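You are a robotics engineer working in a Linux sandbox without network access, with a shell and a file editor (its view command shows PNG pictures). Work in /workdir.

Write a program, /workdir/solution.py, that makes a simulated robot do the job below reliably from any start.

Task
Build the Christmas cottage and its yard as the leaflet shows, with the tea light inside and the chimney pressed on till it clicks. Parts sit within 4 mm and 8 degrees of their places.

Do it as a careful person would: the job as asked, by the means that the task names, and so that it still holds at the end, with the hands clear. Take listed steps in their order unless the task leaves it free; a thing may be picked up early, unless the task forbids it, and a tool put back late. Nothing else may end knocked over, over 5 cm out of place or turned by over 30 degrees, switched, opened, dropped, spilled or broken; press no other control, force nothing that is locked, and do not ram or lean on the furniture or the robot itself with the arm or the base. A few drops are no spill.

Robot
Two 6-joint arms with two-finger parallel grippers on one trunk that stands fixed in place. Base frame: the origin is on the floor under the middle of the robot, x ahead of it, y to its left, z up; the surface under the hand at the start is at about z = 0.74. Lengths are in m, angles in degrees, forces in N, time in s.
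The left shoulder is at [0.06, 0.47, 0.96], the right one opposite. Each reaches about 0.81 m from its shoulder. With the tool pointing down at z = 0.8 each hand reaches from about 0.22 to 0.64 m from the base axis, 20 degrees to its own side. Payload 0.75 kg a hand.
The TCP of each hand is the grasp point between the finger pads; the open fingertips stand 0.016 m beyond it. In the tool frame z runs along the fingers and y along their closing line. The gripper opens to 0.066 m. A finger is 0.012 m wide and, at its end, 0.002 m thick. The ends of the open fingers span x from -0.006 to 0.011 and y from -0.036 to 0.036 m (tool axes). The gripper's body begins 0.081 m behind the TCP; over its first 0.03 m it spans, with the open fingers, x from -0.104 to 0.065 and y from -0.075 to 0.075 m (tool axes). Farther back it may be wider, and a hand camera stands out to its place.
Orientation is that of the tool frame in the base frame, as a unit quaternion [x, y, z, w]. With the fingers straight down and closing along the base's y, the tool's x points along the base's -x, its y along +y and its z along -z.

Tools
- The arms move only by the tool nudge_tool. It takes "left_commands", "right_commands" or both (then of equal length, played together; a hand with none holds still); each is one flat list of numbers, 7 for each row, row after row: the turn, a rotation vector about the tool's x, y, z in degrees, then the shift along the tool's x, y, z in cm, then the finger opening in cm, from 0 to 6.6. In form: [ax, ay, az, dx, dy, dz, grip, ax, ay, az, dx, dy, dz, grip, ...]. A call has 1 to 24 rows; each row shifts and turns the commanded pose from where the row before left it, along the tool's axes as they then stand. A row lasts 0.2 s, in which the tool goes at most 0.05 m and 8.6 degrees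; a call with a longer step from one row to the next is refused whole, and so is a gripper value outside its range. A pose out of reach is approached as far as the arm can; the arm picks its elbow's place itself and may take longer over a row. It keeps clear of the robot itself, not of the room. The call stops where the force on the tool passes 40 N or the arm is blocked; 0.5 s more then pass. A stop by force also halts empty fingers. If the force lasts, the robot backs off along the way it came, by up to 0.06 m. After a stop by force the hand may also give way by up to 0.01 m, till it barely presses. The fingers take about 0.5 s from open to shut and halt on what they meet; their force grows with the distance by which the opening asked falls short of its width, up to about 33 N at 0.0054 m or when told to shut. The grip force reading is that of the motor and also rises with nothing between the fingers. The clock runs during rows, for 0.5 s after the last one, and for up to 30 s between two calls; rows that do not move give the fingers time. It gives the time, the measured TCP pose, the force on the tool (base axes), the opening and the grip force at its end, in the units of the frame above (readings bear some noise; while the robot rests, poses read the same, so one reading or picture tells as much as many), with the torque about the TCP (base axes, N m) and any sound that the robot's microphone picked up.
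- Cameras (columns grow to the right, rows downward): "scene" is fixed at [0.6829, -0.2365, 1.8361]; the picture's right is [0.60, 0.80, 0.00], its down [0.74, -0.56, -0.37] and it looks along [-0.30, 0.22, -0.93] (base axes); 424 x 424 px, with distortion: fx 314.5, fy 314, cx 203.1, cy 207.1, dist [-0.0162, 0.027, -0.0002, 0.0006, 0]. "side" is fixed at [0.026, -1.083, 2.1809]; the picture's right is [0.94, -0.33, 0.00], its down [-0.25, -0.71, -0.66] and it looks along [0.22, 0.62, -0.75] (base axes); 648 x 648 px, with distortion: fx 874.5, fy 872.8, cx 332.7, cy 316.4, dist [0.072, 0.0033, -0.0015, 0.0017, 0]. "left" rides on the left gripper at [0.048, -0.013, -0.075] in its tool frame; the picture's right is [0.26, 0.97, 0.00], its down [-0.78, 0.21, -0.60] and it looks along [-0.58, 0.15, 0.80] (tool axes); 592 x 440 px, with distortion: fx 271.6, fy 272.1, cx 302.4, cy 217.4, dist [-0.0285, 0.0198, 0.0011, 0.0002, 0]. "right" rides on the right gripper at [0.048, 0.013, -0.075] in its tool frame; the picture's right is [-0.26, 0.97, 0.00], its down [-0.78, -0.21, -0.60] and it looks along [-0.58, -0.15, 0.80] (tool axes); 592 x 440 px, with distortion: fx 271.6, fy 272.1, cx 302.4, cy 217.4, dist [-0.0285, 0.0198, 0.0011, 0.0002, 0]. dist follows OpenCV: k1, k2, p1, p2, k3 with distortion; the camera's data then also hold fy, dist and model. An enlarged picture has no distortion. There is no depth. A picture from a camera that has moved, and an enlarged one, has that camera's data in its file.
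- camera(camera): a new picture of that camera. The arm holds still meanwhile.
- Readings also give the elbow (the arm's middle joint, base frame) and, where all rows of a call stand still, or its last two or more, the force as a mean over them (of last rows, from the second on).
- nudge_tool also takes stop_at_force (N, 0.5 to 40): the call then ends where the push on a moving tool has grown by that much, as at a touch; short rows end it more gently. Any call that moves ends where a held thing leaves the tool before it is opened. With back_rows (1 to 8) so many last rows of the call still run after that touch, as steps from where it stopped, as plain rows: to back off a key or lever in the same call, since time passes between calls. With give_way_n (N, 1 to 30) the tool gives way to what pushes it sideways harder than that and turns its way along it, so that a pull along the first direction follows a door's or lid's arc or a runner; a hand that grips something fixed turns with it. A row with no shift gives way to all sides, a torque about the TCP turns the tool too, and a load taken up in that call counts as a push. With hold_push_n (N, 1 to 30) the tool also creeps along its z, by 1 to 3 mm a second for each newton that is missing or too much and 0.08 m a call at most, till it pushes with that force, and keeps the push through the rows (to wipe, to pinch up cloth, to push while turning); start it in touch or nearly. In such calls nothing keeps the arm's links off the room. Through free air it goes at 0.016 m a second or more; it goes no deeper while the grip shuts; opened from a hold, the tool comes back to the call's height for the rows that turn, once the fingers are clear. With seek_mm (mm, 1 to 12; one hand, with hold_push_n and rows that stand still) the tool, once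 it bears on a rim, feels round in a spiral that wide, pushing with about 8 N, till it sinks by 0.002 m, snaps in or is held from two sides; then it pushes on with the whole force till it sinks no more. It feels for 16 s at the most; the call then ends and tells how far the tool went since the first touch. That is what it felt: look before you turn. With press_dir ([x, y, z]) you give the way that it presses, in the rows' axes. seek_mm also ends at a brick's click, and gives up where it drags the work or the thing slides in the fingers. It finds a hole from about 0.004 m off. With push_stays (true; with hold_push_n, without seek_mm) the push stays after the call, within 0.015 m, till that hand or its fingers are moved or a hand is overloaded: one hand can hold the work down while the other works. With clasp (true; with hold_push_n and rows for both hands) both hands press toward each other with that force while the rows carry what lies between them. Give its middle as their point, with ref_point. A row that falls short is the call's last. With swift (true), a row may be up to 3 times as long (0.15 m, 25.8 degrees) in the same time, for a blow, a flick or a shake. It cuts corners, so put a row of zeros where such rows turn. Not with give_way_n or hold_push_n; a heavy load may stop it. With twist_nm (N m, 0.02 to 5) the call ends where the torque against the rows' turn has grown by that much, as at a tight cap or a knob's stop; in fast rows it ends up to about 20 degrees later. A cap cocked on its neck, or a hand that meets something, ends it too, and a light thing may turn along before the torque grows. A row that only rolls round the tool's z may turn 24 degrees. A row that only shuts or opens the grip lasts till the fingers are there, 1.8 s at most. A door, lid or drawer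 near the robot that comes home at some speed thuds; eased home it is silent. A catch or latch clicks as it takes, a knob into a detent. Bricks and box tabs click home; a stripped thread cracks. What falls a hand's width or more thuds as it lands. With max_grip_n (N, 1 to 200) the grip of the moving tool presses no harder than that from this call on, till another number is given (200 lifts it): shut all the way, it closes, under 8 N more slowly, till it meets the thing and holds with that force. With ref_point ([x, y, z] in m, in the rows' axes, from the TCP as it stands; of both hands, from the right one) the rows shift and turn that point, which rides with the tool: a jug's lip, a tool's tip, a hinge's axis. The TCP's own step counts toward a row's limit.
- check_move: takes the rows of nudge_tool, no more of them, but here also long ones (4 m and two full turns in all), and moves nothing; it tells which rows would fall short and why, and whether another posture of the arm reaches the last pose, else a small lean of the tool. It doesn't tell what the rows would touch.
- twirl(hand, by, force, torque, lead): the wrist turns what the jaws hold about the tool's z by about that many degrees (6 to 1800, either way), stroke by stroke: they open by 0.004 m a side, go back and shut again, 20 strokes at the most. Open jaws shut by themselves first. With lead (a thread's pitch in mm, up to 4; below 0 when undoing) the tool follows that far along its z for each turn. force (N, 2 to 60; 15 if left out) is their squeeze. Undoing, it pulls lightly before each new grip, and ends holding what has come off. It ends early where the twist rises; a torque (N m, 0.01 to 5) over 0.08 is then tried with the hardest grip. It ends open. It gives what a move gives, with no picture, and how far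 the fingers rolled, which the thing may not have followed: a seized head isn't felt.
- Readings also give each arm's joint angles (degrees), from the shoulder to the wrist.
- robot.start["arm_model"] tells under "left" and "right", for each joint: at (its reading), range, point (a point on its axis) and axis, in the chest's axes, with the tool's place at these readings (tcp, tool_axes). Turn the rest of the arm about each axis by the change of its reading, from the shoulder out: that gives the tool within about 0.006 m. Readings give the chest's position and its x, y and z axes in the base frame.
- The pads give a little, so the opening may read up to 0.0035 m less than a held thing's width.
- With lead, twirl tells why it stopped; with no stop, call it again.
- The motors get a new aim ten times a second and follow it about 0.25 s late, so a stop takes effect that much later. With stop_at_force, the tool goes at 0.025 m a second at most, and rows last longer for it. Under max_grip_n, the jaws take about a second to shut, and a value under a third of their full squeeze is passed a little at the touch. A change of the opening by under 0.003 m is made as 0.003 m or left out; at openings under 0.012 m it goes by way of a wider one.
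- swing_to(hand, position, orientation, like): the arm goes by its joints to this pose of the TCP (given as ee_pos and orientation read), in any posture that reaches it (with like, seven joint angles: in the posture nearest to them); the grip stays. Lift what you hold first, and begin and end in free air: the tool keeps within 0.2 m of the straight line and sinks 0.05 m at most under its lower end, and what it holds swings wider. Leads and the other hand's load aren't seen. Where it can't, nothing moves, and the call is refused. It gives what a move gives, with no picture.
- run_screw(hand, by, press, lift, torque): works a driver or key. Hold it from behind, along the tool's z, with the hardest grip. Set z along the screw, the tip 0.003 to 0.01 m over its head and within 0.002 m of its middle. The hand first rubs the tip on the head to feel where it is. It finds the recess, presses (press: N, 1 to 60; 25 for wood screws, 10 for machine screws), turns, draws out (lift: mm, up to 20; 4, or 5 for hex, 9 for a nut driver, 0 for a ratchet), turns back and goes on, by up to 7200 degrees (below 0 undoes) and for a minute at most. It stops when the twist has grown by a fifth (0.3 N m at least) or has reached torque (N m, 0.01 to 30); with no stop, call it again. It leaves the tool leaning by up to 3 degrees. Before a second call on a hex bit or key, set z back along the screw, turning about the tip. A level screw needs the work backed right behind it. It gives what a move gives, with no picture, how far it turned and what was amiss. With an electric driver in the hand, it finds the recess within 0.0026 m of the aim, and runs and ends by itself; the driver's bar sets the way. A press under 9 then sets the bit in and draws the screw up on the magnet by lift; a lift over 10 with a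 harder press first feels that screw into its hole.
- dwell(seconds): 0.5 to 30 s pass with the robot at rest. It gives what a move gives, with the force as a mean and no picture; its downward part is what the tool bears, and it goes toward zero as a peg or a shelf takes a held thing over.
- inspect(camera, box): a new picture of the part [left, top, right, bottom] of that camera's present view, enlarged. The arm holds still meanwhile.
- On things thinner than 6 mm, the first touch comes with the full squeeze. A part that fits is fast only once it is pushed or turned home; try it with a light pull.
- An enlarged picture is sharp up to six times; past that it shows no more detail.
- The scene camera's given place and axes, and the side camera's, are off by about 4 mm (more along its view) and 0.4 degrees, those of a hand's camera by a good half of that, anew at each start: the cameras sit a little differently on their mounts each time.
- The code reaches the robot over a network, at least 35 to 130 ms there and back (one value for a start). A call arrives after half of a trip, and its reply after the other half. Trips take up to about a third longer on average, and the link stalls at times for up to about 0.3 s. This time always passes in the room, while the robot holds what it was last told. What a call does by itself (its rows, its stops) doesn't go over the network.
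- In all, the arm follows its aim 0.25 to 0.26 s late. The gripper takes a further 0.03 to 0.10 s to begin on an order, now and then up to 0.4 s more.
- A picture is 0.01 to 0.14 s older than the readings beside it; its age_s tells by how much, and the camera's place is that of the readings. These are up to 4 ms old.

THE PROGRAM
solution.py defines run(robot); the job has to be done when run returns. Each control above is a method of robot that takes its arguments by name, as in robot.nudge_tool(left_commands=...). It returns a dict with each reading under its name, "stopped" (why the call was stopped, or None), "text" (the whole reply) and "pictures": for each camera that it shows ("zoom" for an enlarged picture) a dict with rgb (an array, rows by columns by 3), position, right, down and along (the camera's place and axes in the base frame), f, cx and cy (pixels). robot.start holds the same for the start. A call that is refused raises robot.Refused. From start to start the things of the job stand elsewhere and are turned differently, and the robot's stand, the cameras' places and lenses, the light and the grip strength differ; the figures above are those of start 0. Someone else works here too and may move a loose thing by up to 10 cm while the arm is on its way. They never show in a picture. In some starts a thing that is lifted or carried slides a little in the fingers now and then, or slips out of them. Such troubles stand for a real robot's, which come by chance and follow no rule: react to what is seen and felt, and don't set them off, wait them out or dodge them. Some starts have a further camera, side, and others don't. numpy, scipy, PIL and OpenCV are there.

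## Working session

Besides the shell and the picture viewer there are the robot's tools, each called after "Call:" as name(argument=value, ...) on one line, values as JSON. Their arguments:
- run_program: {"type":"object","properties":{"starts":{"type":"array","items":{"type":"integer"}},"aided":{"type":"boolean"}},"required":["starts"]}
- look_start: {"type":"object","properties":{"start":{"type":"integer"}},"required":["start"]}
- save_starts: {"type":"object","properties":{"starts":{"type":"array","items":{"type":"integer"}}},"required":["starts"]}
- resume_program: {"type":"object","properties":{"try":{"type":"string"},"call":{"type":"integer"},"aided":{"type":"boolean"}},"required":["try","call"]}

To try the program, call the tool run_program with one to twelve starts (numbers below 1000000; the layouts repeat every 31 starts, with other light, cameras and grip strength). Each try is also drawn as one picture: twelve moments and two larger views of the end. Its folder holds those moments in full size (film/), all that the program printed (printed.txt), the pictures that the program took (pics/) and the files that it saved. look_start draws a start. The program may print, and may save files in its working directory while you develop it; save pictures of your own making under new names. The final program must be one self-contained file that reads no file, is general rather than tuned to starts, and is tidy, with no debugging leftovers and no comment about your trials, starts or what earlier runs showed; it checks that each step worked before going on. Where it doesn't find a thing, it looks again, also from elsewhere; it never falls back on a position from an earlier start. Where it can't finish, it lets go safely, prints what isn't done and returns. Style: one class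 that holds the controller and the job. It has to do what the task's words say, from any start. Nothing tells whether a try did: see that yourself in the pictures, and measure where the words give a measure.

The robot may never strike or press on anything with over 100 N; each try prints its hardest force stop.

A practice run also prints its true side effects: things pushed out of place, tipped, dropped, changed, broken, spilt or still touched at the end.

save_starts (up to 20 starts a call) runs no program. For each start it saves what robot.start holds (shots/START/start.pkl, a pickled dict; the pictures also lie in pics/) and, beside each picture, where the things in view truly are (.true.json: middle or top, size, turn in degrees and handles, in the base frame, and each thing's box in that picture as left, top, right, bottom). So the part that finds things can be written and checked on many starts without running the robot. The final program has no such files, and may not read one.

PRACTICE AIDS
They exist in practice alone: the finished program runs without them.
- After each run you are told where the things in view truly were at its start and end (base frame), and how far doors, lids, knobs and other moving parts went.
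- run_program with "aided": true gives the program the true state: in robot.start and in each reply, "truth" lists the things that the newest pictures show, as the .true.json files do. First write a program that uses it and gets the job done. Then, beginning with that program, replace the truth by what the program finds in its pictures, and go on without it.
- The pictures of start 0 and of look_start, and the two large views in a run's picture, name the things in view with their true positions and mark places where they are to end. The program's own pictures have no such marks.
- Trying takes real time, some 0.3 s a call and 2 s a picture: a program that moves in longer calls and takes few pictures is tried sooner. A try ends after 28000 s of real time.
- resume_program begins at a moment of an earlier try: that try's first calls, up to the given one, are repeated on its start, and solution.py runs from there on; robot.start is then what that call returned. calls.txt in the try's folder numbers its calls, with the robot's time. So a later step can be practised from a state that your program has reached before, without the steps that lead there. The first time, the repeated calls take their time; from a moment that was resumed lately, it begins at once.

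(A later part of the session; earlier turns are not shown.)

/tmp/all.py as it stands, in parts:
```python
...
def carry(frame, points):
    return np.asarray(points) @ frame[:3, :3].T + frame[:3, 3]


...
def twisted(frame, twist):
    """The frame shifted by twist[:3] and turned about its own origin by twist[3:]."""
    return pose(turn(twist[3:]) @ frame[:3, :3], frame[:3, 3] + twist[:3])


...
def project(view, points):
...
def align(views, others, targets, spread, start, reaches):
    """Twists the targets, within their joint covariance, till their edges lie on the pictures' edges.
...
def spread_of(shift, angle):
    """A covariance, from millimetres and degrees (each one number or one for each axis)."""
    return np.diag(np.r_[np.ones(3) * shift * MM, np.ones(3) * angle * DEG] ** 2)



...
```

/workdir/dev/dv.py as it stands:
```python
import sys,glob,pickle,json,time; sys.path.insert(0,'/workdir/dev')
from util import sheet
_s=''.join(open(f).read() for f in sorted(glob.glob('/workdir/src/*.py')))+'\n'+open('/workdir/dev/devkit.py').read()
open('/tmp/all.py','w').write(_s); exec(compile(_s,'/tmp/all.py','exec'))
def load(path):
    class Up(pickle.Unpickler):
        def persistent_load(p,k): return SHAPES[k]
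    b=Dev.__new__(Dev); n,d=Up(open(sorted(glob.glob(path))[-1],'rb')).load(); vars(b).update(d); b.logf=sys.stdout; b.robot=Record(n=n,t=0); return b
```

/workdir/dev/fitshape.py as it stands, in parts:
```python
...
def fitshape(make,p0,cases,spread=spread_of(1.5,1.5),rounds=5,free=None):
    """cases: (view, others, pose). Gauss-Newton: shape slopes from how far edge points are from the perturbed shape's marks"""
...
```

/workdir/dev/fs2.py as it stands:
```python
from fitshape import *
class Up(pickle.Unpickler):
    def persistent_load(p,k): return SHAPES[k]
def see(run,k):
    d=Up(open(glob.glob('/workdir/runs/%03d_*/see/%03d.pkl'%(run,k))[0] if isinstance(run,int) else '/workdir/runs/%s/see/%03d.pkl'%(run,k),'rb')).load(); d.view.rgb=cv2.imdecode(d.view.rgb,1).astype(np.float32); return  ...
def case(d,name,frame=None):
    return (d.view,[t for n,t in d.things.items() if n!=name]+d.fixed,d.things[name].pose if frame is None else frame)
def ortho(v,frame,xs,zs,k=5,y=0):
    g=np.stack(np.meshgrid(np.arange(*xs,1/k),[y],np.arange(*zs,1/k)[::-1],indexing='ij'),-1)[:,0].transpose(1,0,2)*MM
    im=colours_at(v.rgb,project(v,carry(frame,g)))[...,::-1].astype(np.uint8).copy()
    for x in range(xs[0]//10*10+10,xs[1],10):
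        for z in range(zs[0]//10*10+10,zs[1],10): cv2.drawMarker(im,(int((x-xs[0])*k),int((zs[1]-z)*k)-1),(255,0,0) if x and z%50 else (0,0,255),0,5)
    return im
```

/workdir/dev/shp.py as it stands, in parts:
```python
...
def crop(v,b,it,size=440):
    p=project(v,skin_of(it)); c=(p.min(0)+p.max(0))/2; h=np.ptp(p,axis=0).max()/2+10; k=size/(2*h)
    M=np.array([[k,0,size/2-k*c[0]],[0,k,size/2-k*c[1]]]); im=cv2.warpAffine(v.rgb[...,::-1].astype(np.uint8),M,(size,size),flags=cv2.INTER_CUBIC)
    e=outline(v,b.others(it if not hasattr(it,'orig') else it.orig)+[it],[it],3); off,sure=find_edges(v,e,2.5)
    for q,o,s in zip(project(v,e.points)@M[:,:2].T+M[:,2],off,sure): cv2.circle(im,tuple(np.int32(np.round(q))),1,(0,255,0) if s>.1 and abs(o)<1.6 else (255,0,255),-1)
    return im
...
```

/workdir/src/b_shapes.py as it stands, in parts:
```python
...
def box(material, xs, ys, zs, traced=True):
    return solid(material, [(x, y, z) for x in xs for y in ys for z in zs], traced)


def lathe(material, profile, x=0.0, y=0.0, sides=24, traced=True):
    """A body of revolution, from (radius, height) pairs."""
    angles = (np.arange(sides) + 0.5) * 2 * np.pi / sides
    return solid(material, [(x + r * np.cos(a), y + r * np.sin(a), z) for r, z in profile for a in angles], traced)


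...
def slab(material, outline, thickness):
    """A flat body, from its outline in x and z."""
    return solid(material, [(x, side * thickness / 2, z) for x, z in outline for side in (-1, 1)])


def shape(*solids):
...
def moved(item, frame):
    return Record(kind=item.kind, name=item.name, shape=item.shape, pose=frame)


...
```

```bash
cd /workdir && export OMP_NUM_THREADS=1 OPENBLAS_NUM_THREADS=1 && cat > dev/ov.py <<'E'
# usage: ov.py RUN name:k,k,k name:k,k ... -> v/t.png overlays with the present shapes
from fs2 import *
def over(d,name,size=400,refit=True):
    v,others,T=case(d,name); it=moved(d.things[name],T)
    if refit: f=align([v],others,[it],spread_of(1,1),np.zeros(6),(8,5,3)); it=moved(it,twisted(T,f.change)); print(name,f.found,f.seen,end='; ')
    b=Record(others=lambda *a:others); im=crop(v,b,it,size)
    up=project(v,carry(it.pose,[[0,0,0],[0,0,.02]])); 
    return im[::-1,::-1] if up[1,1]>up[0,1] else im
if __name__=='__main__':
    run=sys.argv[1]; run=int(run) if run.isdigit() else run
    ims=[over(see(run,int(k)),a.split(':')[0]) for a in sys.argv[2:] for k in a.split(':')[1].split(',')]
    ims+=[ims[0]*0]*(-len(ims)%4); cv2.imwrite('/workdir/v/t.png',np.vstack([np.hstack(ims[i:i+4]) for i in range(0,len(ims),4)]))
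E
cd dev; python ov.py 22 "fence 1:39,42,63,65" "snowman:16,19,24,25" "lamp:28,29,32,33"
```

```text
fence 1 [75.] [199]; fence 1 [66.] [69]; fence 1 [159.] [290]; fence 1 [107.] [149]; snowman [153.] [167]; snowman [90.] [92]; snowman [112.] [115]; snowman [0] [0]; Traceback (most recent call last):
  File "/workdir/dev/ov.py", line 11, in <module>
    ims=[over(see(run,int(k)),a.split(':')[0]) for a in sys.argv[2:] for k in a.split(':')[1].split(',')]
         ~~~~^^^^^^^^^^^^^^^^^^^^^^^^^^^^^^^^^
  File "/workdir/dev/ov.py", line 6, in over
    b=Record(others=lambda *a:others); im=crop(v,b,it,size)
                                          ~~~~^^^^^^^^^^^^^
  File "/workdir/dev/shp.py", line 10, in crop
    e=outline(v,b.others(it if not hasattr(it,'orig') else it.orig)+[it],[it],3); off,sure=find_edges(v,e,2.5)
                                                                                           ~~~~~~~~~~^^^^^^^^^
  File "/tmp/all.py", line 485, in find_edges
    profile = colours_at(view.rgb, grid).mean(2)
              ~~~~~~~~~~^^^^^^^^^^^^^^^^
  File "/tmp/all.py", line 413, in colours_at
    rows = np.ascontiguousarray(np.clip(pixels, -9, 9999).reshape(len(pixels), -1, 2), np.float32)
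                                ~~~~~~~~~~~~~~~~~~~~~~~~~~~~~~~~~^^^^^^^^^^^^^^^^^^^^
ValueError: cannot reshape array of size 0 into shape (0,newaxis,2)
```

View /workdir/v/t.png

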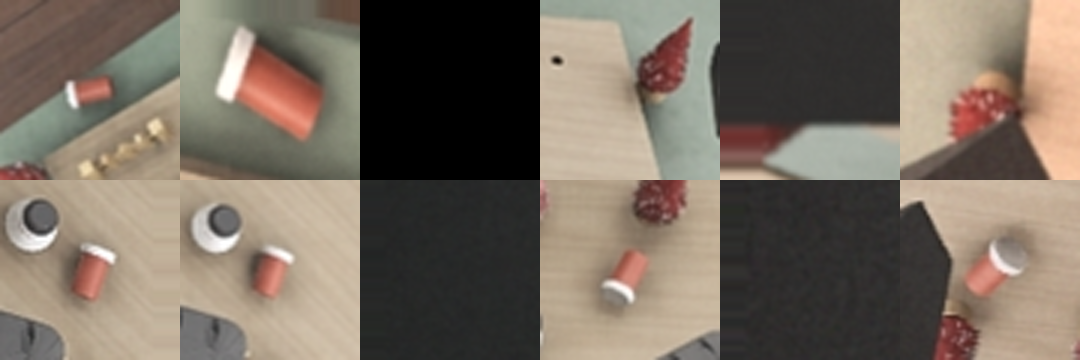

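```bash
cd /workdir/dev && export OMP_NUM_THREADS=1 OPENBLAS_NUM_THREADS=1 && sed -i 's/\[it\],3); off,sure=find_edges(v,e,2.5)/[it],3); off,sure=find_edges(v,e,2.5) if len(e.points) else ([],[])/' shp.py && rm ../v/t.png && python ov.py 22 "fence 1:39,42,63,65" "snowman:16,19,24,20" "lamp:28,29,32,33"
```

```text
fence 1 [75.] [199]; fence 1 [66.] [69]; fence 1 [159.] [290]; fence 1 [107.] [149]; snowman [153.] [167]; snowman [90.] [92]; snowman [112.] [115]; snowman [97.] [107]; lamp [92.] [116]; lamp [98.] [108]; lamp [128.] [159]; lamp [113.] [115]; 
```

View /workdir/v/t.png

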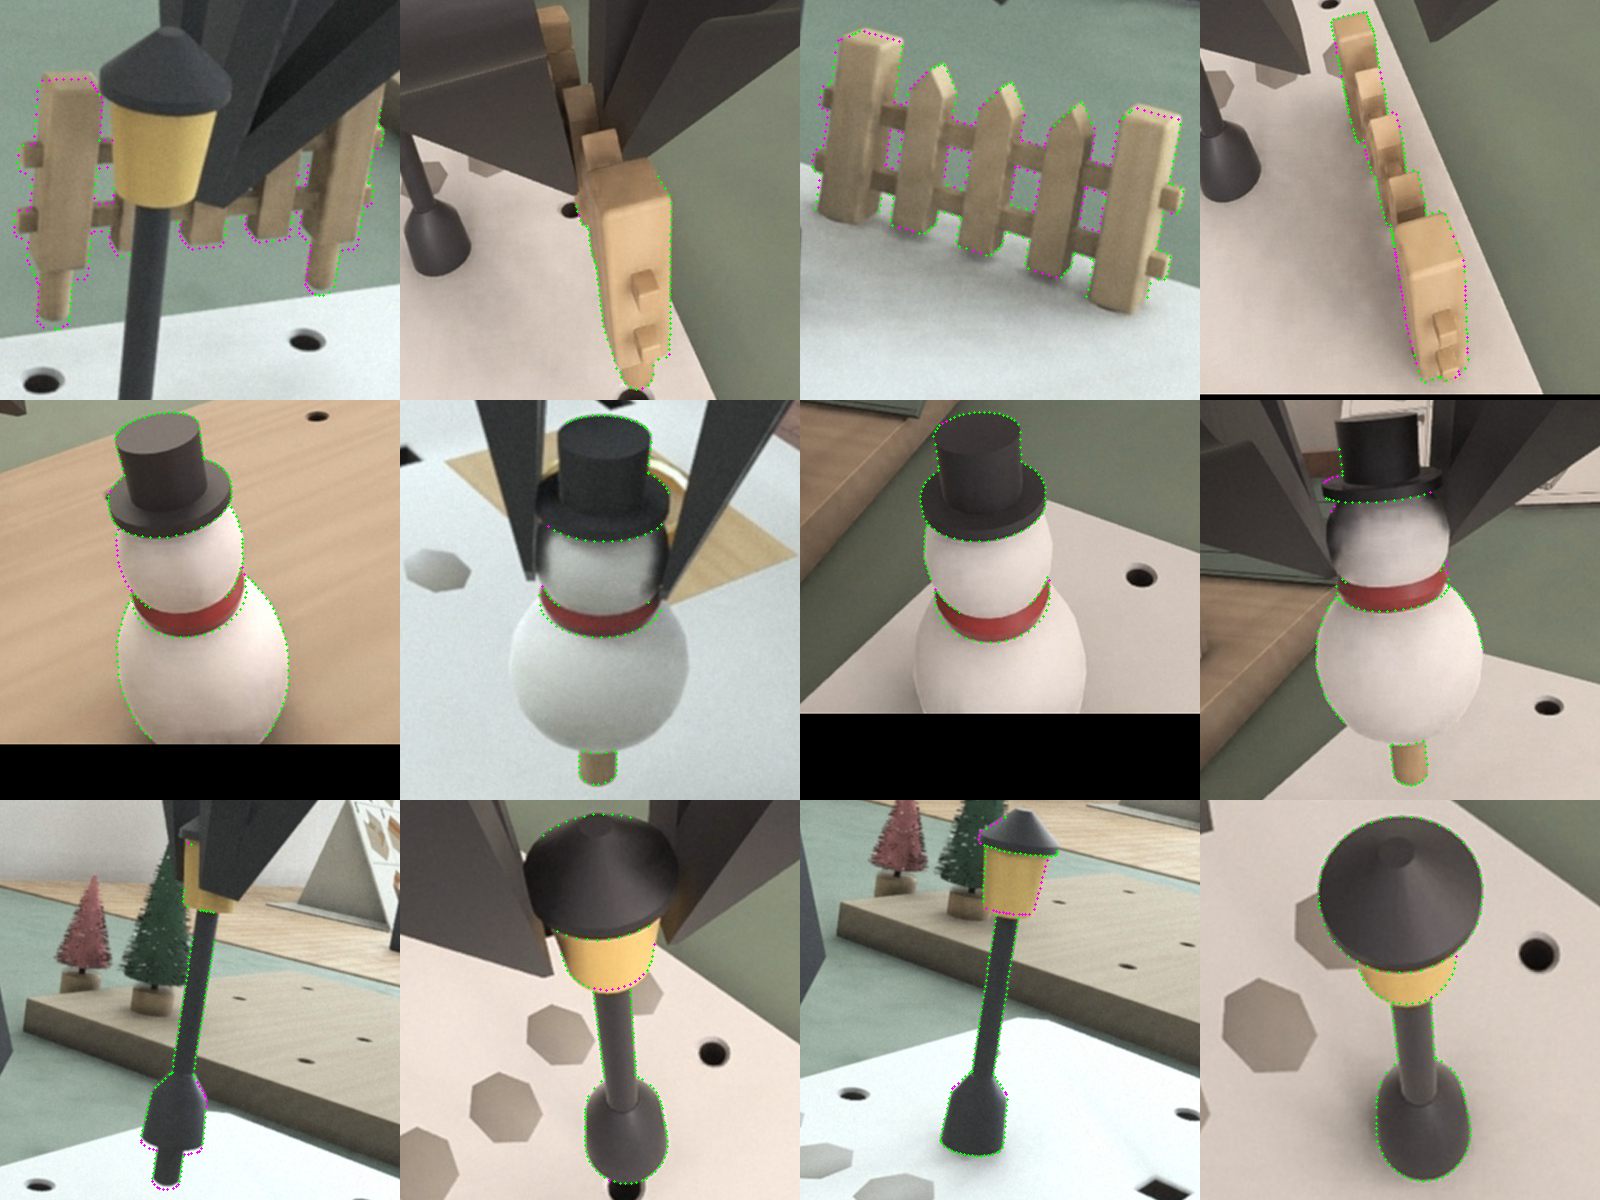

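```bash
cd /workdir/dev && export OMP_NUM_THREADS=1 OPENBLAS_NUM_THREADS=1 && cat > t9.py <<'E'
from fs2 import *
fence=lambda pw,pd,ph,kx,kw,k0,k1,k2,kt,rl,rt,r1,r2,rh,pr,pl: shape(*[box("pine", (x - pw, x + pw), (-pd, pd), (0, ph)) for x in (-28, 28)],
   *[slab("pine", [(x - kw, k0), (x + kw, k0), (x + kw, k1), (x, k2), (x - kw, k1)], kt) for x in (-kx, 0, kx)],
   *[box("pine", (-rl, rl), (-rt, rt), (z - rh, z + rh)) for z in (r1, r2)],*[lathe('pine', [(pr - 1, -pl), (pr, 1-pl), (pr, 0)], x, sides=16) for x in(-28,28)])
fitshape(fence,dict(pw=4.5,pd=4.5,ph=36,kx=14,kw=3.5,k0=3,k1=30,k2=35,kt=6,rl=36,rt=1.5,r1=10,r2=23,rh=2,pr=3,pl=12),[case(see(22,k),'fence 1') for k in (39,42,51,54,63,64,65)],spread_of(1,1),7)
lamp=lambda pl,r0,r1,z1,z2,r2,z3,r3,r4,z4,r5,z5,z6,r6: shape(lathe('iron', [(2.5, -pl), (3.5, 1-pl), (3.5, 0)], sides=16), lathe("iron", [(r0, 0), (r1, z1), (r2+.3, z2)]),
   lathe("iron", [(r2, z2), (r2, z3)], sides=12), lathe("flame", [(r3, z3), (r4, z4)]),lathe("iron", [(r5, z4), (r5, z5), (r6, z6)]))
fitshape(lamp,dict(pl=12,r0=8,r1=7,z1=13,z2=18,r2=2.7,z3=61,r3=6.2,r4=7.6,z4=76,r5=9.5,z5=78,z6=85,r6=1.5),[case(see(22,k),'lamp') for k in (25,28,29,32,33)],spread_of((1,1,.5),1),5)
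tre=lambda c: lambda pl,rf,hf,R,z0,r1,H: shape(lathe('pine', [(2.5, -pl), (3.5, 1-pl), (3.5, 0)], sides=16), lathe("pine", [(rf, 0), (rf, hf)]), lathe("pine", [(2, hf), (2, z0)], sides=6),lathe(c, [(R, z0), (r1, H)]))
for c,R,H,ks in (('green',21,105,(69,72,73,77,78,82,83)),('pink',17,68,(87,90,91,94,95)),('red',19,85,(99,101,103))):
    fitshape(tre(c),dict(pl=12,rf=11,hf=13,R=.87*R,z0=18,r1=1.5,H=H),[case(see(22,k),c+' tree') for k in ks],spread_of((1,1,.5),1),5)
E
python t9.py | grep -B1 "^sd"; python ov.py 22 "green tree:69,72,73,77,78,82,83" "pink tree:90"
```

```text
[np.float64(790.0), np.int64(1266)] {'pw': 4.24, 'pd': 4.47, 'ph': 36.04, 'kx': 13.95, 'kw': 3.34, 'k0': 1.99, 'k1': 28.61, 'k2': 34.31, 'kt': 5.65, 'rl': 36.07, 'rt': 1.19, 'r1': 8.99, 'r2': 22.38, 'rh': 2.0, 'pr': 3.0, 'pl': 11.92}
sd [0.05 0.06 0.16 0.06 0.07 0.17 0.33 0.2  0.18 0.1  0.27 0.16 0.2  0.13 0.1  0.25]
--
[np.float64(581.0), np.int64(614)] {'pl': 11.69, 'r0': 7.92, 'r1': 7.02, 'z1': 11.89, 'z2': 17.72, 'r2': 2.69, 'z3': 60.16, 'r3': 6.01, 'r4': 8.19, 'z4': 76.25, 'r5': 9.47, 'z5': 78.39, 'z6': 85.06, 'r6': 1.55}
sd [0.28 0.08 0.11 0.36 0.32 0.04 0.23 0.09 0.29 0.25 0.08 0.29 1.45 1.61]
--
[np.float64(360.0), np.int64(492)] {'pl': 11.76, 'rf': 10.98, 'hf': 13.47, 'R': 17.4, 'z0': 18.04, 'r1': 1.43, 'H': 105.17}
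sd [0.36 0.15 0.33 0.24 0.29 0.36 1.27]
--
[np.float64(476.0), np.int64(553)] {'pl': 11.72, 'rf': 11.0, 'hf': 13.95, 'R': 15.98, 'z0': 19.35, 'r1': 1.17, 'H': 67.02}
sd [0.31 0.08 0.52 0.18 0.28 0.37 0.83]
--
[np.float64(345.0), np.int64(432)] {'pl': 12.42, 'rf': 10.97, 'hf': 13.0, 'R': 15.64, 'z0': 17.96, 'r1': 1.08, 'H': 85.22}
sd [0.69 0.15 2.   0.24 0.53 0.3  0.65]
green tree [108.] [133]; green tree [23.] [44]; green tree [23.] [42]; green tree [17.] [39]; green tree [20.] [38]; green tree [56.] [64]; green tree [124.] [137]; pink tree [70.] [81]; 
```

View /workdir/v/t.png

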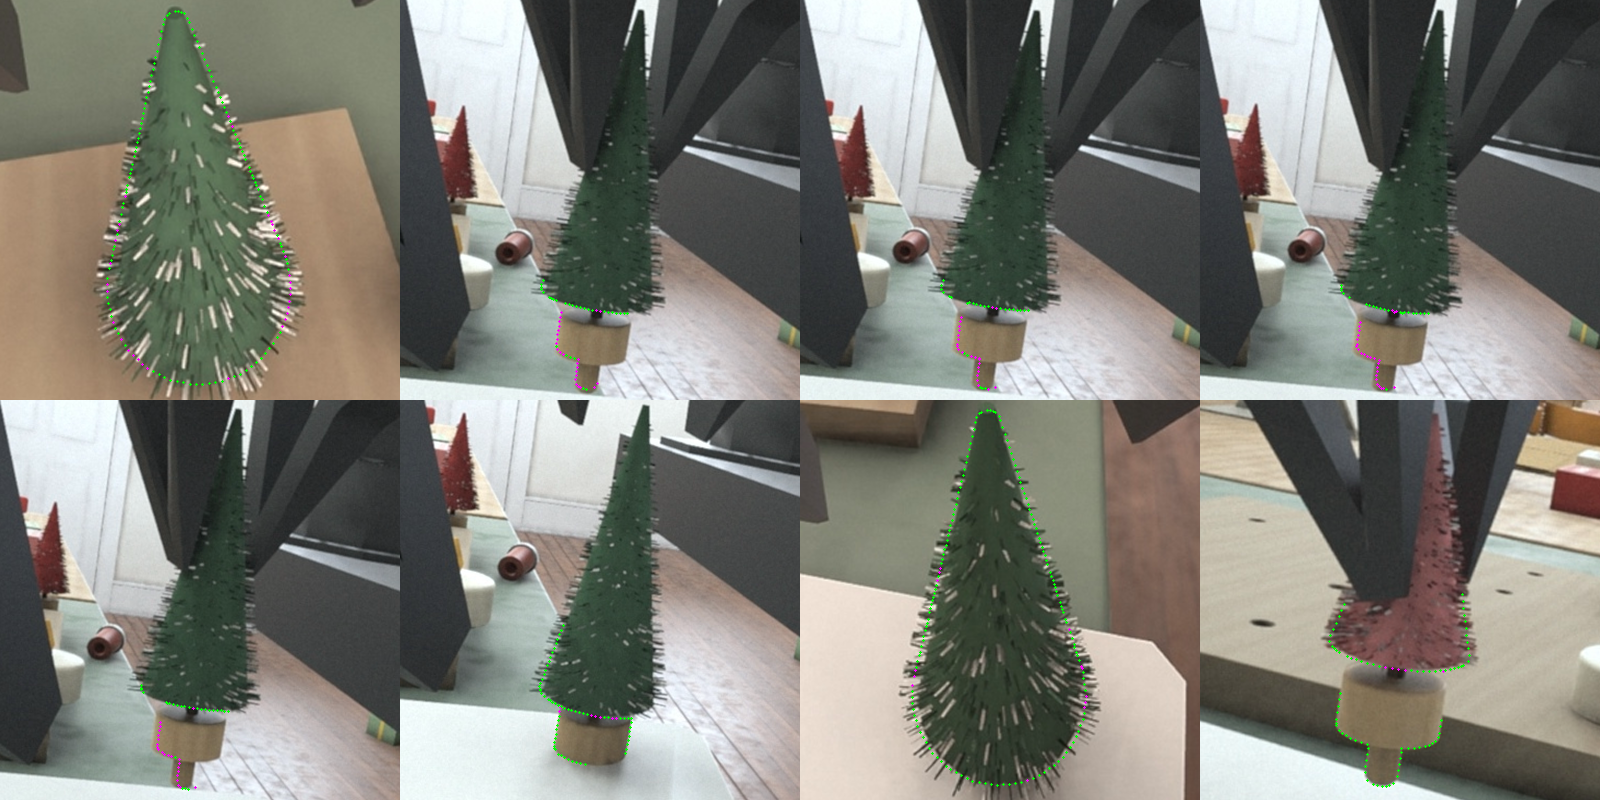

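```bash
cd /workdir && wc -l src/*.py dev/*.py | tail -40 && cat src/a_geom.py src/b_shapes.py
```

```text
     9 dev/exp2.py
    30 dev/exp3.py
    29 dev/exp4.py
    12 dev/exp5.py
    42 dev/exp6.py
    20 dev/exp7.py
    21 dev/exp8.py
    25 dev/exp9.py
    44 dev/fitfinger.py
    32 dev/fitshape.py
    13 dev/fs2.py
    55 dev/kin.py
    24 dev/lag.py
    25 dev/lay.py
    17 dev/leaf.py
    17 dev/m1.py
    19 dev/m2.py
    16 dev/m3.py
    30 dev/m4.py
    25 dev/m5.py
    21 dev/m6.py
     9 dev/m7.py
    12 dev/ov.py
     5 dev/pins.py
    18 dev/plot.py
    11 dev/scene0.py
    23 dev/shp.py
    40 dev/sv.py
    25 dev/sv2.py
    12 dev/t1.py
    12 dev/t2.py
    13 dev/t3.py
    13 dev/t4.py
    16 dev/t5.py
    16 dev/t6.py
    12 dev/t7.py
    25 dev/t8.py
    11 dev/t9.py
    10 dev/util.py
  2844 total
"""Builds the Christmas cottage kit with two arms."""
from types import SimpleNamespace as Record

import cv2
import numpy as np
from scipy import linalg, ndimage
from scipy.spatial import ConvexHull
from scipy.spatial.transform import Rotation

MM = 0.001
DEG = np.pi / 180
X, Y, Z = np.eye(3)


# ---------------------------------------------------------------- poses

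def turn(vector):
    """The rotation matrix of a rotation vector."""
    return cv2.Rodrigues(np.asarray(vector, float))[0]


def turn_of(matrix):
    """The rotation vector of a rotation matrix."""
    return Rotation.from_matrix(matrix).as_rotvec()


def pose(rotation=None, position=(0, 0, 0)):
    result = np.eye(4)
    if rotation is not None:
        result[:3, :3] = rotation
    result[:3, 3] = position
    return result


def flat(x, y, z=0.0, yaw=0.0):
    """An upright pose, from millimetres and degrees."""
    return pose(turn(Z * yaw * DEG), np.array([x, y, z]) * MM)


def inverse(frame):
    return pose(frame[:3, :3].T, -frame[:3, :3].T @ frame[:3, 3])


def carry(frame, points):
    return np.asarray(points) @ frame[:3, :3].T + frame[:3, 3]


def shifted(frame, by):
    return pose(frame[:3, :3], frame[:3, 3] + by)


def twisted(frame, twist):
    """The frame shifted by twist[:3] and turned about its own origin by twist[3:]."""
    return pose(turn(twist[3:]) @ frame[:3, :3], frame[:3, 3] + twist[:3])


def twist_between(first, second):
    return np.r_[second[:3, 3] - first[:3, 3], turn_of(second[:3, :3] @ first[:3, :3].T)]


def norm(vector):
    return np.linalg.norm(vector, axis=-1)


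def unit(vector):
    return vector / (norm(vector)[..., None] + 1e-12)


def tip_over(first, second):
    """The shortest rotation that takes one direction into another."""
    axis = np.cross(first, second)
    return turn(unit(axis) * np.arctan2(norm(axis), first @ second))


def lever(offset):
    """The matrix that refers a twist to a point which lies at this offset."""
    result = np.eye(6)
    result[:3, 3:] = np.cross(np.eye(3), offset).T
    return result


def both(rotation):
    """The matrix that turns both halves of a twist."""
    return np.kron(np.eye(2), rotation)


def between(first, second, share):
    return twisted(first, share * twist_between(first, second))


def yaw_of(frame):
    return np.arctan2(frame[1, 0], frame[0, 0])


# ---------------------------------------------------------------- the arms' kinematics

SIDE = {"left": 1, "right": -1}
UPPER_ARM = np.array([0.05955, 0, 0.3])
FOREARM, HAND = 0.3, 0.1997
JOINT_LOW = np.array([-175, -104, 2, -175, -105, -175]) * DEG
JOINT_HIGH = np.array([175, 70, 178, 175, 126, 175]) * DEG
DOWN = np.diag([-1.0, 1.0, -1.0])


def shoulder(hand):
    return np.array([0.06, 0.47 * SIDE[hand], 0.96])


def chain(hand, joints):
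    """The tool's pose, and each joint's point and axis."""
    upward = -SIDE[hand] * Z
    rotation, position, points, axes = np.eye(3), shoulder(hand), [], []
    for angle, axis, link in zip(joints, (upward, Y, Y, upward, Y, upward),
                                 (0 * Z, UPPER_ARM, FOREARM * Z, 0 * Z, 0 * Z, HAND * Z)):
        points.append(position)
        axes.append(rotation @ axis)
        rotation = rotation @ turn(axis * angle)
        position = position + rotation @ link
    return pose(rotation, position), np.array(points), np.array(axes)


def tool_at(hand, joints):
    return chain(hand, joints)[0]


def joints_for(hand, tool):
    """The elbow-up joint angles for a tool pose, or None where it is too far."""
    sign, upper = -SIDE[hand], norm(UPPER_ARM)
    wrist = tool[:3, 3] - HAND * tool[:3, 2] - shoulder(hand)
    cosine = (wrist @ wrist - upper ** 2 - FOREARM ** 2) / (2 * upper * FOREARM)
    if abs(cosine) > 1:
        return None
    bend, crank = np.arccos(cosine), np.arctan2(UPPER_ARM[0], UPPER_ARM[2])
    waist = np.arctan2(wrist[1], wrist[0])
    lift = (np.arctan2(norm(wrist[:2]), wrist[2]) - crank
            - np.arctan2(FOREARM * np.sin(bend), upper + FOREARM * cosine))
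    rest = (turn(Z * waist) @ turn(Y * (lift + bend + crank))).T @ tool[:3, :3]
    return np.array([sign * waist, lift, bend + crank, sign * np.arctan2(rest[1, 2], rest[0, 2]),
                     np.arccos(np.clip(rest[2, 2], -1, 1)), sign * np.arctan2(rest[2, 1], -rest[2, 0])])


# ---------------------------------------------------------------- shapes, in millimetres

COLOURS = {
    "hand": (56, 56, 56), "table": (110, 122, 110), "board": (148, 132, 112), "snow": (198, 198, 198),
    "floor": (189, 167, 134), "stone": (153, 148, 142), "hole": (33, 33, 33), "brass": (174, 150, 108),
    "walnut": (87, 68, 59), "pane": (165, 136, 82), "door": (98, 46, 40), "slate": (91, 102, 94),
    "pine": (150, 128, 98), "wax": (200, 198, 188), "flame": (190, 162, 100), "brick": (152, 87, 74),
    "iron": (65, 63, 63), "tip": (52, 52, 52), "green": (62, 78, 64), "pink": (139, 98, 96), "red": (102, 54, 52),
    "board side": (84, 73, 63), "snow side": (122, 122, 121),
}
MATERIAL = {name: index for index, name in enumerate(COLOURS)}
PALETTE = np.array(list(COLOURS.values()), float)
BRISTLY = [MATERIAL[name] for name in ("green", "pink", "red")]


def solid(material, corners, traced=True):
    """A convex body: its bounding planes, its triangles, and points along its edges."""
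    corners = np.asarray(corners, float) * MM
    hull = ConvexHull(corners)
    _, first, face = np.unique(np.round(hull.equations, 6) + 0.0, axis=0, return_index=True, return_inverse=True)
    planes, marks = hull.equations[first], []
    for index, triangle in enumerate(hull.simplices):
        for corner, other in enumerate(hull.neighbors[index]):
            if other > index and face[other] != face[index]:
                start, end = corners[np.delete(triangle, corner)]
                length = norm(end - start)
                count = int(np.ceil(length / (1.5 * MM)))
                marks += [np.r_[start + (end - start) * (step + 0.5) / count, (end - start) / length,
                                planes[face[index], :3], planes[face[other], :3], length / count,
                                MATERIAL[material]] for step in range(count)]
    low, high = corners.min(0), corners.max(0)
    return Record(material=MATERIAL[material], planes=planes, corners=corners[hull.vertices], low=low, high=high,
                  middle=(low + high) / 2, radius=norm(corners - (low + high) / 2).max(), marks=np.array(marks),
                  triangles=corners[hull.simplices], normals=hull.equations[:, :3], area=hull.area, traced=traced)


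def outside(body, points):
    """About how far points lie outside a convex body."""
    return (points @ body.planes[:, :3].T + body.planes[:, 3]).max(-1)


def patches(solids, count=240):
    """Samples of the outer surface, as rows of: point, normal times area, material."""
    rows, random, whole = [], np.random.default_rng(0), sum(body.area for body in solids)
    for body in solids:
        number = max(int(count * body.area / whole), 4)
        sizes = np.cumsum(norm(np.cross(*np.diff(body.triangles, axis=1).transpose(1, 0, 2))))
        chosen = np.searchsorted(sizes, (np.arange(number) + 0.5) / number * sizes[-1])
        points = np.einsum("nk,nkd->nd", random.dirichlet(np.ones(3), number), body.triangles[chosen])
        bare = np.all([outside(other, points + 0.05 * MM * body.normals[chosen]) > 0 for other in solids], 0)
        rows.append(np.c_[points, body.normals[chosen] * body.area / number, np.full(number, body.material)][bare])
    return np.vstack(rows)


def box(material, xs, ys, zs, traced=True):
    return solid(material, [(x, y, z) for x in xs for y in ys for z in zs], traced)


def lathe(material, profile, x=0.0, y=0.0, sides=24, traced=True):
    """A body of revolution, from (radius, height) pairs."""
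    angles = (np.arange(sides) + 0.5) * 2 * np.pi / sides
    return solid(material, [(x + r * np.cos(a), y + r * np.sin(a), z) for r, z in profile for a in angles], traced)


def ball(material, radius, height):
    return lathe(material, [(radius * np.cos(a), height + radius * np.sin(a)) for a in np.arange(-80, 81, 16) * DEG])


def peg(radius, x=0.0, material="pine"):
    return lathe(material, [(radius - 1, -12), (radius, -11), (radius, 0)], x, sides=16)


def bore(radius, x, y):
    return lathe("hole", [(radius, 0), (radius, 0.1)], x, y, sides=16)


def socket(x, y):
    return box("hole", (x - 5.2, x + 5.2), (y - 5.2, y + 5.2), (0, 0.1))


def slab(material, outline, thickness):
    """A flat body, from its outline in x and z."""
    return solid(material, [(x, side * thickness / 2, z) for x, z in outline for side in (-1, 1)])


def shape(*solids):
    marks = np.vstack([body.marks for body in solids if body.traced] or [np.zeros((0, 14))])
    skin = np.vstack([body.corners for body in solids] + [body.marks[:, :3] for body in solids])
    skin = skin[np.unique(np.round(skin / (3 * MM)), axis=0, return_index=True)[1]]
    middle = (skin.min(0) + skin.max(0)) / 2
    return Record(solids=solids, points=marks[:, 0:3], along=marks[:, 3:6], faces=(marks[:, 6:9], marks[:, 9:12]),
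                  length=marks[:, 12], material=marks[:, 13].astype(int),
                  lot=np.arange(len(marks)) * 0.6180339887 % 1, skin=skin, middle=middle,
                  radius=norm(skin - middle).max(), middles=np.array([body.middle for body in solids]),
                  radii=np.array([body.radius for body in solids]), patches=patches(solids))


def plate(material, outline, thickness):
    """A board. Its sides are in shade, and only the edges of its top are sharp."""
    return (solid(material, [(x, y, z) for x, y in outline for z in (-0.1, 0)]),
            solid(material + " side", [(x, y, z) for x, y in outline for z in (-thickness, -0.1)], False))


def window(x, z, width=16.6, height=24.6):
    return [box(material, (x - width / 2 + rim, x + width / 2 - rim), (-depth, depth),
                (z - height / 2 + rim, z + height / 2 - rim)) for material, rim, depth in (("iron", 0, 2.1), ("pane", 1, 2.2))]


def flange(xs, ys):
    """A strip beside a post's groove, whose mouth flares."""
    return solid("walnut", [(x, y, z) for x in xs for y in ys for z in (0, 65)]
                 + [(np.sign(x) * max(abs(x), 4.4), np.sign(y) * max(abs(y), 4.4), 70) for x in xs for y in ys])


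def tree(colour, radius, height):
    return shape(peg(3.5), lathe("pine", [(11, 0), (11, 13)]), lathe("pine", [(2, 13), (2, 18)], sides=6),
                 lathe(colour, [(0.87 * radius, 18), (1.5, height)]))


SOCKETS = [(-53, -2), (53, -2), (53, 72), (-53, 72)]
YARD_HOLES = {"green tree": (-103, 62), "pink tree": (-100, -20), "red tree": (103, 55),
              "snowman": (92, -35), "lamp": (-35, -48)}
BOARD_HOLES = {"green tree": (-90, 95), "pink tree": (-5, 95), "red tree": (80, 95),
               "snowman": (-15, 0), "lamp": (-90, 0)}
OUTLINE = [(sx * x, sy * y) for x, y in ((130, 94), (122, 102)) for sx in (-1, 1) for sy in (-1, 1)]
SQUARE = [(x, y) for x in (-135, 135) for y in (-140, 140)]
STONE = [(10.3 * np.sin(a), -8 * np.cos(a)) for a in np.arange(7) * 2 * np.pi / 7]

FINGER = np.array([(x, y, z) for xs, ys, z in (((-3, 10), (-0.5, 2.5), 17.5), ((-19, 24), (2, 21), -32),
                                               ((-26, 33), (3, 29), -58), ((-22, 28), (3, 29), -90))
                   for x in xs for y in ys])
FINGERTIP = np.array([(-1.2, 0, 17.2), (8.8, 0, 17.2), (-1.2, 1.4, 17.2), (8.8, 1.4, 17.2),
                      (-17.3, 4.2, -30), (22.3, 4.2, -30), (-17.3, 19.8, -30), (18.75, 19.8, -30)])


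def fingertip(side):
    body = solid("tip", FINGERTIP * [1, side, 1])
    body.marks = body.marks[body.marks[:, 2] > -24 * MM]
    return shape(body)


SHAPES = {
    "finger": shape(solid("hand", FINGER, False)),
    "other finger": shape(solid("hand", FINGER * [1, -1, 1], False)),
    "fingertip": fingertip(1), "other fingertip": fingertip(-1),
    "palm": shape(box("hand", (-28, 30), (-76, 76), (-135, -81), False),
                  box("hand", (-106, -28), (-25, 25), (-165, -88), False),
                  box("hand", (-35, 35), (-36, 36), (-240, -135), False)),
    "lens": shape(box("hand", (30, 67), (-29, 29), (-102, -68), False)),
    "forearm": shape(box("hand", (-32, 32), (-32, 32), (-330, 30), False)),
    "backdrop": shape(box("table", (-900, 900), (-900, 900), (200, 220), False)),
    "base": shape(
        *plate("snow", OUTLINE, 20),
        box("floor", (-44, 44), (7, 63), (0, 0.1)),
        lathe("brass", [(23.5, 0), (23.5, 5)], 0, 35),
        *[solid("stone", [(x + u, y + v, z) for u, v in STONE for z in (0, 0.1)])
          for x, y in ((2, -20), (-2, -42), (2, -64), (-2, -86))],
        *[socket(x, y) for x, y in SOCKETS],
        *[bore(3.8, x, y) for x, y in YARD_HOLES.values()],
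        *[bore(3.4, x, -86) for x in (-86, -30, 30, 86)]),
    "rack": shape(*plate("board", SQUARE, 18), *[socket(x, -110) for x in (-100, -34, 32, 98)]),
    "board": shape(*plate("board", SQUARE, 18),
                   *[bore(3.8, x, y) for x, y in BOARD_HOLES.values()],
                   *[bore(3.4, x, y) for x in (47, 103) for y in (-50, -105)]),
    "post": shape(box("walnut", (-9, 4), (-9, 4), (0, 70)), flange((4, 9), (-9, -2.4)), flange((-9, -2.4), (4, 9)),
                  flange((2.4, 9), (2.4, 9)), box("pine", (-4.9, 4.9), (-4.9, 4.9), (-15, 0))),
    "gable": shape(slab("snow", [(-32.2, 0), (32.2, 0), (32.2, 83), (0, 108.2), (-32.2, 83)], 4),
                   *window(0, 37), *window(0, 77.7, 13.6, 13.6)),
    "window wall": shape(box("snow", (-48, 48), (-2, 2), (0, 70)),
                         *[body for x in (-28, 0, 28) for body in window(x, 37)]),
    "door wall": shape(box("snow", (-48, 48), (-2, 2), (0, 70)), box("door", (-11, 11), (-2.5, 2.5), (1.5, 47.5)),
                       *[body for x in (-29, 29) for body in window(x, 37)]),
    "roof": shape(*[solid("slate", [(x, side * y, z) for x in (-70, 70) for y, z in ((58.4, 0), (60.6, 3.5), (0, 50.7), (0, 45.5))])
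                    for side in (-1, 1)],
                  box("walnut", (-70, 70), (-7, 7), (45.5, 60.5)), lathe("pine", [(3.5, 60.5), (3.5, 71.5), (2.5, 72.5)], sides=16)),
    "chimney": shape(lathe("brick", [(8.5, 0), (8.5, 26.5)]), lathe("snow", [(10.5, 26.5), (10.5, 31)]),
                     lathe("hole", [(4, -0.1), (4, 0)], sides=12, traced=False)),
    "tea light": shape(lathe("wax", [(19, 0), (19, 18)]),
                       lathe("flame", [(3, 18), (4.3, 24), (1, 36)], sides=12)),
    "green tree": tree("green", 21, 105), "red tree": tree("red", 19, 85), "pink tree": tree("pink", 17, 68),
    "snowman": shape(peg(3.5), ball("snow", 16, 15), ball("snow", 11.5, 38), lathe("red", [(10.5, 28), (10.5, 32)]),
                     lathe("iron", [(11, 47), (11, 49)]), lathe("iron", [(7, 49), (7.5, 60)])),
    "lamp": shape(peg(3.5, material="iron"), lathe("iron", [(8, 0), (7, 13), (3, 18)]),
                  lathe("iron", [(2.7, 18), (2.7, 61)], sides=12), lathe("flame", [(6.2, 61), (7.6, 76)]),
                  lathe("iron", [(9.5, 76), (9.5, 78), (1.5, 85)])),
    "fence": shape(*[box("pine", (x - 4.5, x + 4.5), (-4.5, 4.5), (0, 36)) for x in (-28, 28)],
                   *[slab("pine", [(x - 3.5, 3), (x + 3.5, 3), (x + 3.5, 30), (x, 35), (x - 3.5, 30)], 6) for x in (-14, 0, 14)],
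                   *[box("pine", (-36, 36), (-1.5, 1.5), (z - 2, z + 2)) for z in (10, 23)],
                   peg(3, -28), peg(3, 28)),
}


def thing(kind, frame, name=None):
    return Record(kind=kind, name=name or kind, shape=SHAPES[kind], pose=frame)


def fixture(body):
    """A part of the room. Only the points of other things are tried against it."""
    return Record(kind="room", name="room", pose=np.eye(4), shape=Record(
        solids=[body], skin=body.corners, middle=body.middle, radius=body.radius, middles=body.middle[None],
        radii=np.array([body.radius])))


def moved(item, frame):
    return Record(kind=item.kind, name=item.name, shape=item.shape, pose=frame)


def fingers(tool, opening):
    return [thing("finger", tool @ pose(None, Y * opening / 2)),
            thing("other finger", tool @ pose(None, -Y * opening / 2))]


def arm_things(hand, tool, opening):
    """The fingers, the palm, the forearm and the camera of an arm whose tool is there."""
    wrist = tool[:3, 3] - HAND * tool[:3, 2]
    joints = joints_for(hand, tool)
    elbow = shoulder(hand) if joints is None else chain(hand, joints)[1][2]
    return fingers(tool, opening) + [thing("palm", tool), thing("forearm", pose(tip_over(Z, unit(wrist - elbow)), wrist)),
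                                     thing("lens", tool)]


def gap(first, second, limit):
    """About how far apart two groups of things are, up to a limit."""
    for one in first:
        for other in second:
            if (norm(carry(one.pose, one.shape.middle) - carry(other.pose, other.shape.middle))
                    > one.shape.radius + other.shape.radius + limit):
                continue
            for hull, probe in ((one, other), (other, one)):
                points = carry(inverse(hull.pose) @ probe.pose, probe.shape.skin)
                low, high = points.min(0), points.max(0)
                for body in hull.shape.solids:
                    if np.all(low < body.high + limit) and np.all(high > body.low - limit):
                        near = points[np.all((points < body.high + limit) & (points > body.low - limit), 1)]
                        if len(near):
                            limit = min(limit, outside(body, near).min())
                            if limit <= 0:
                                return limit
    return limit
```

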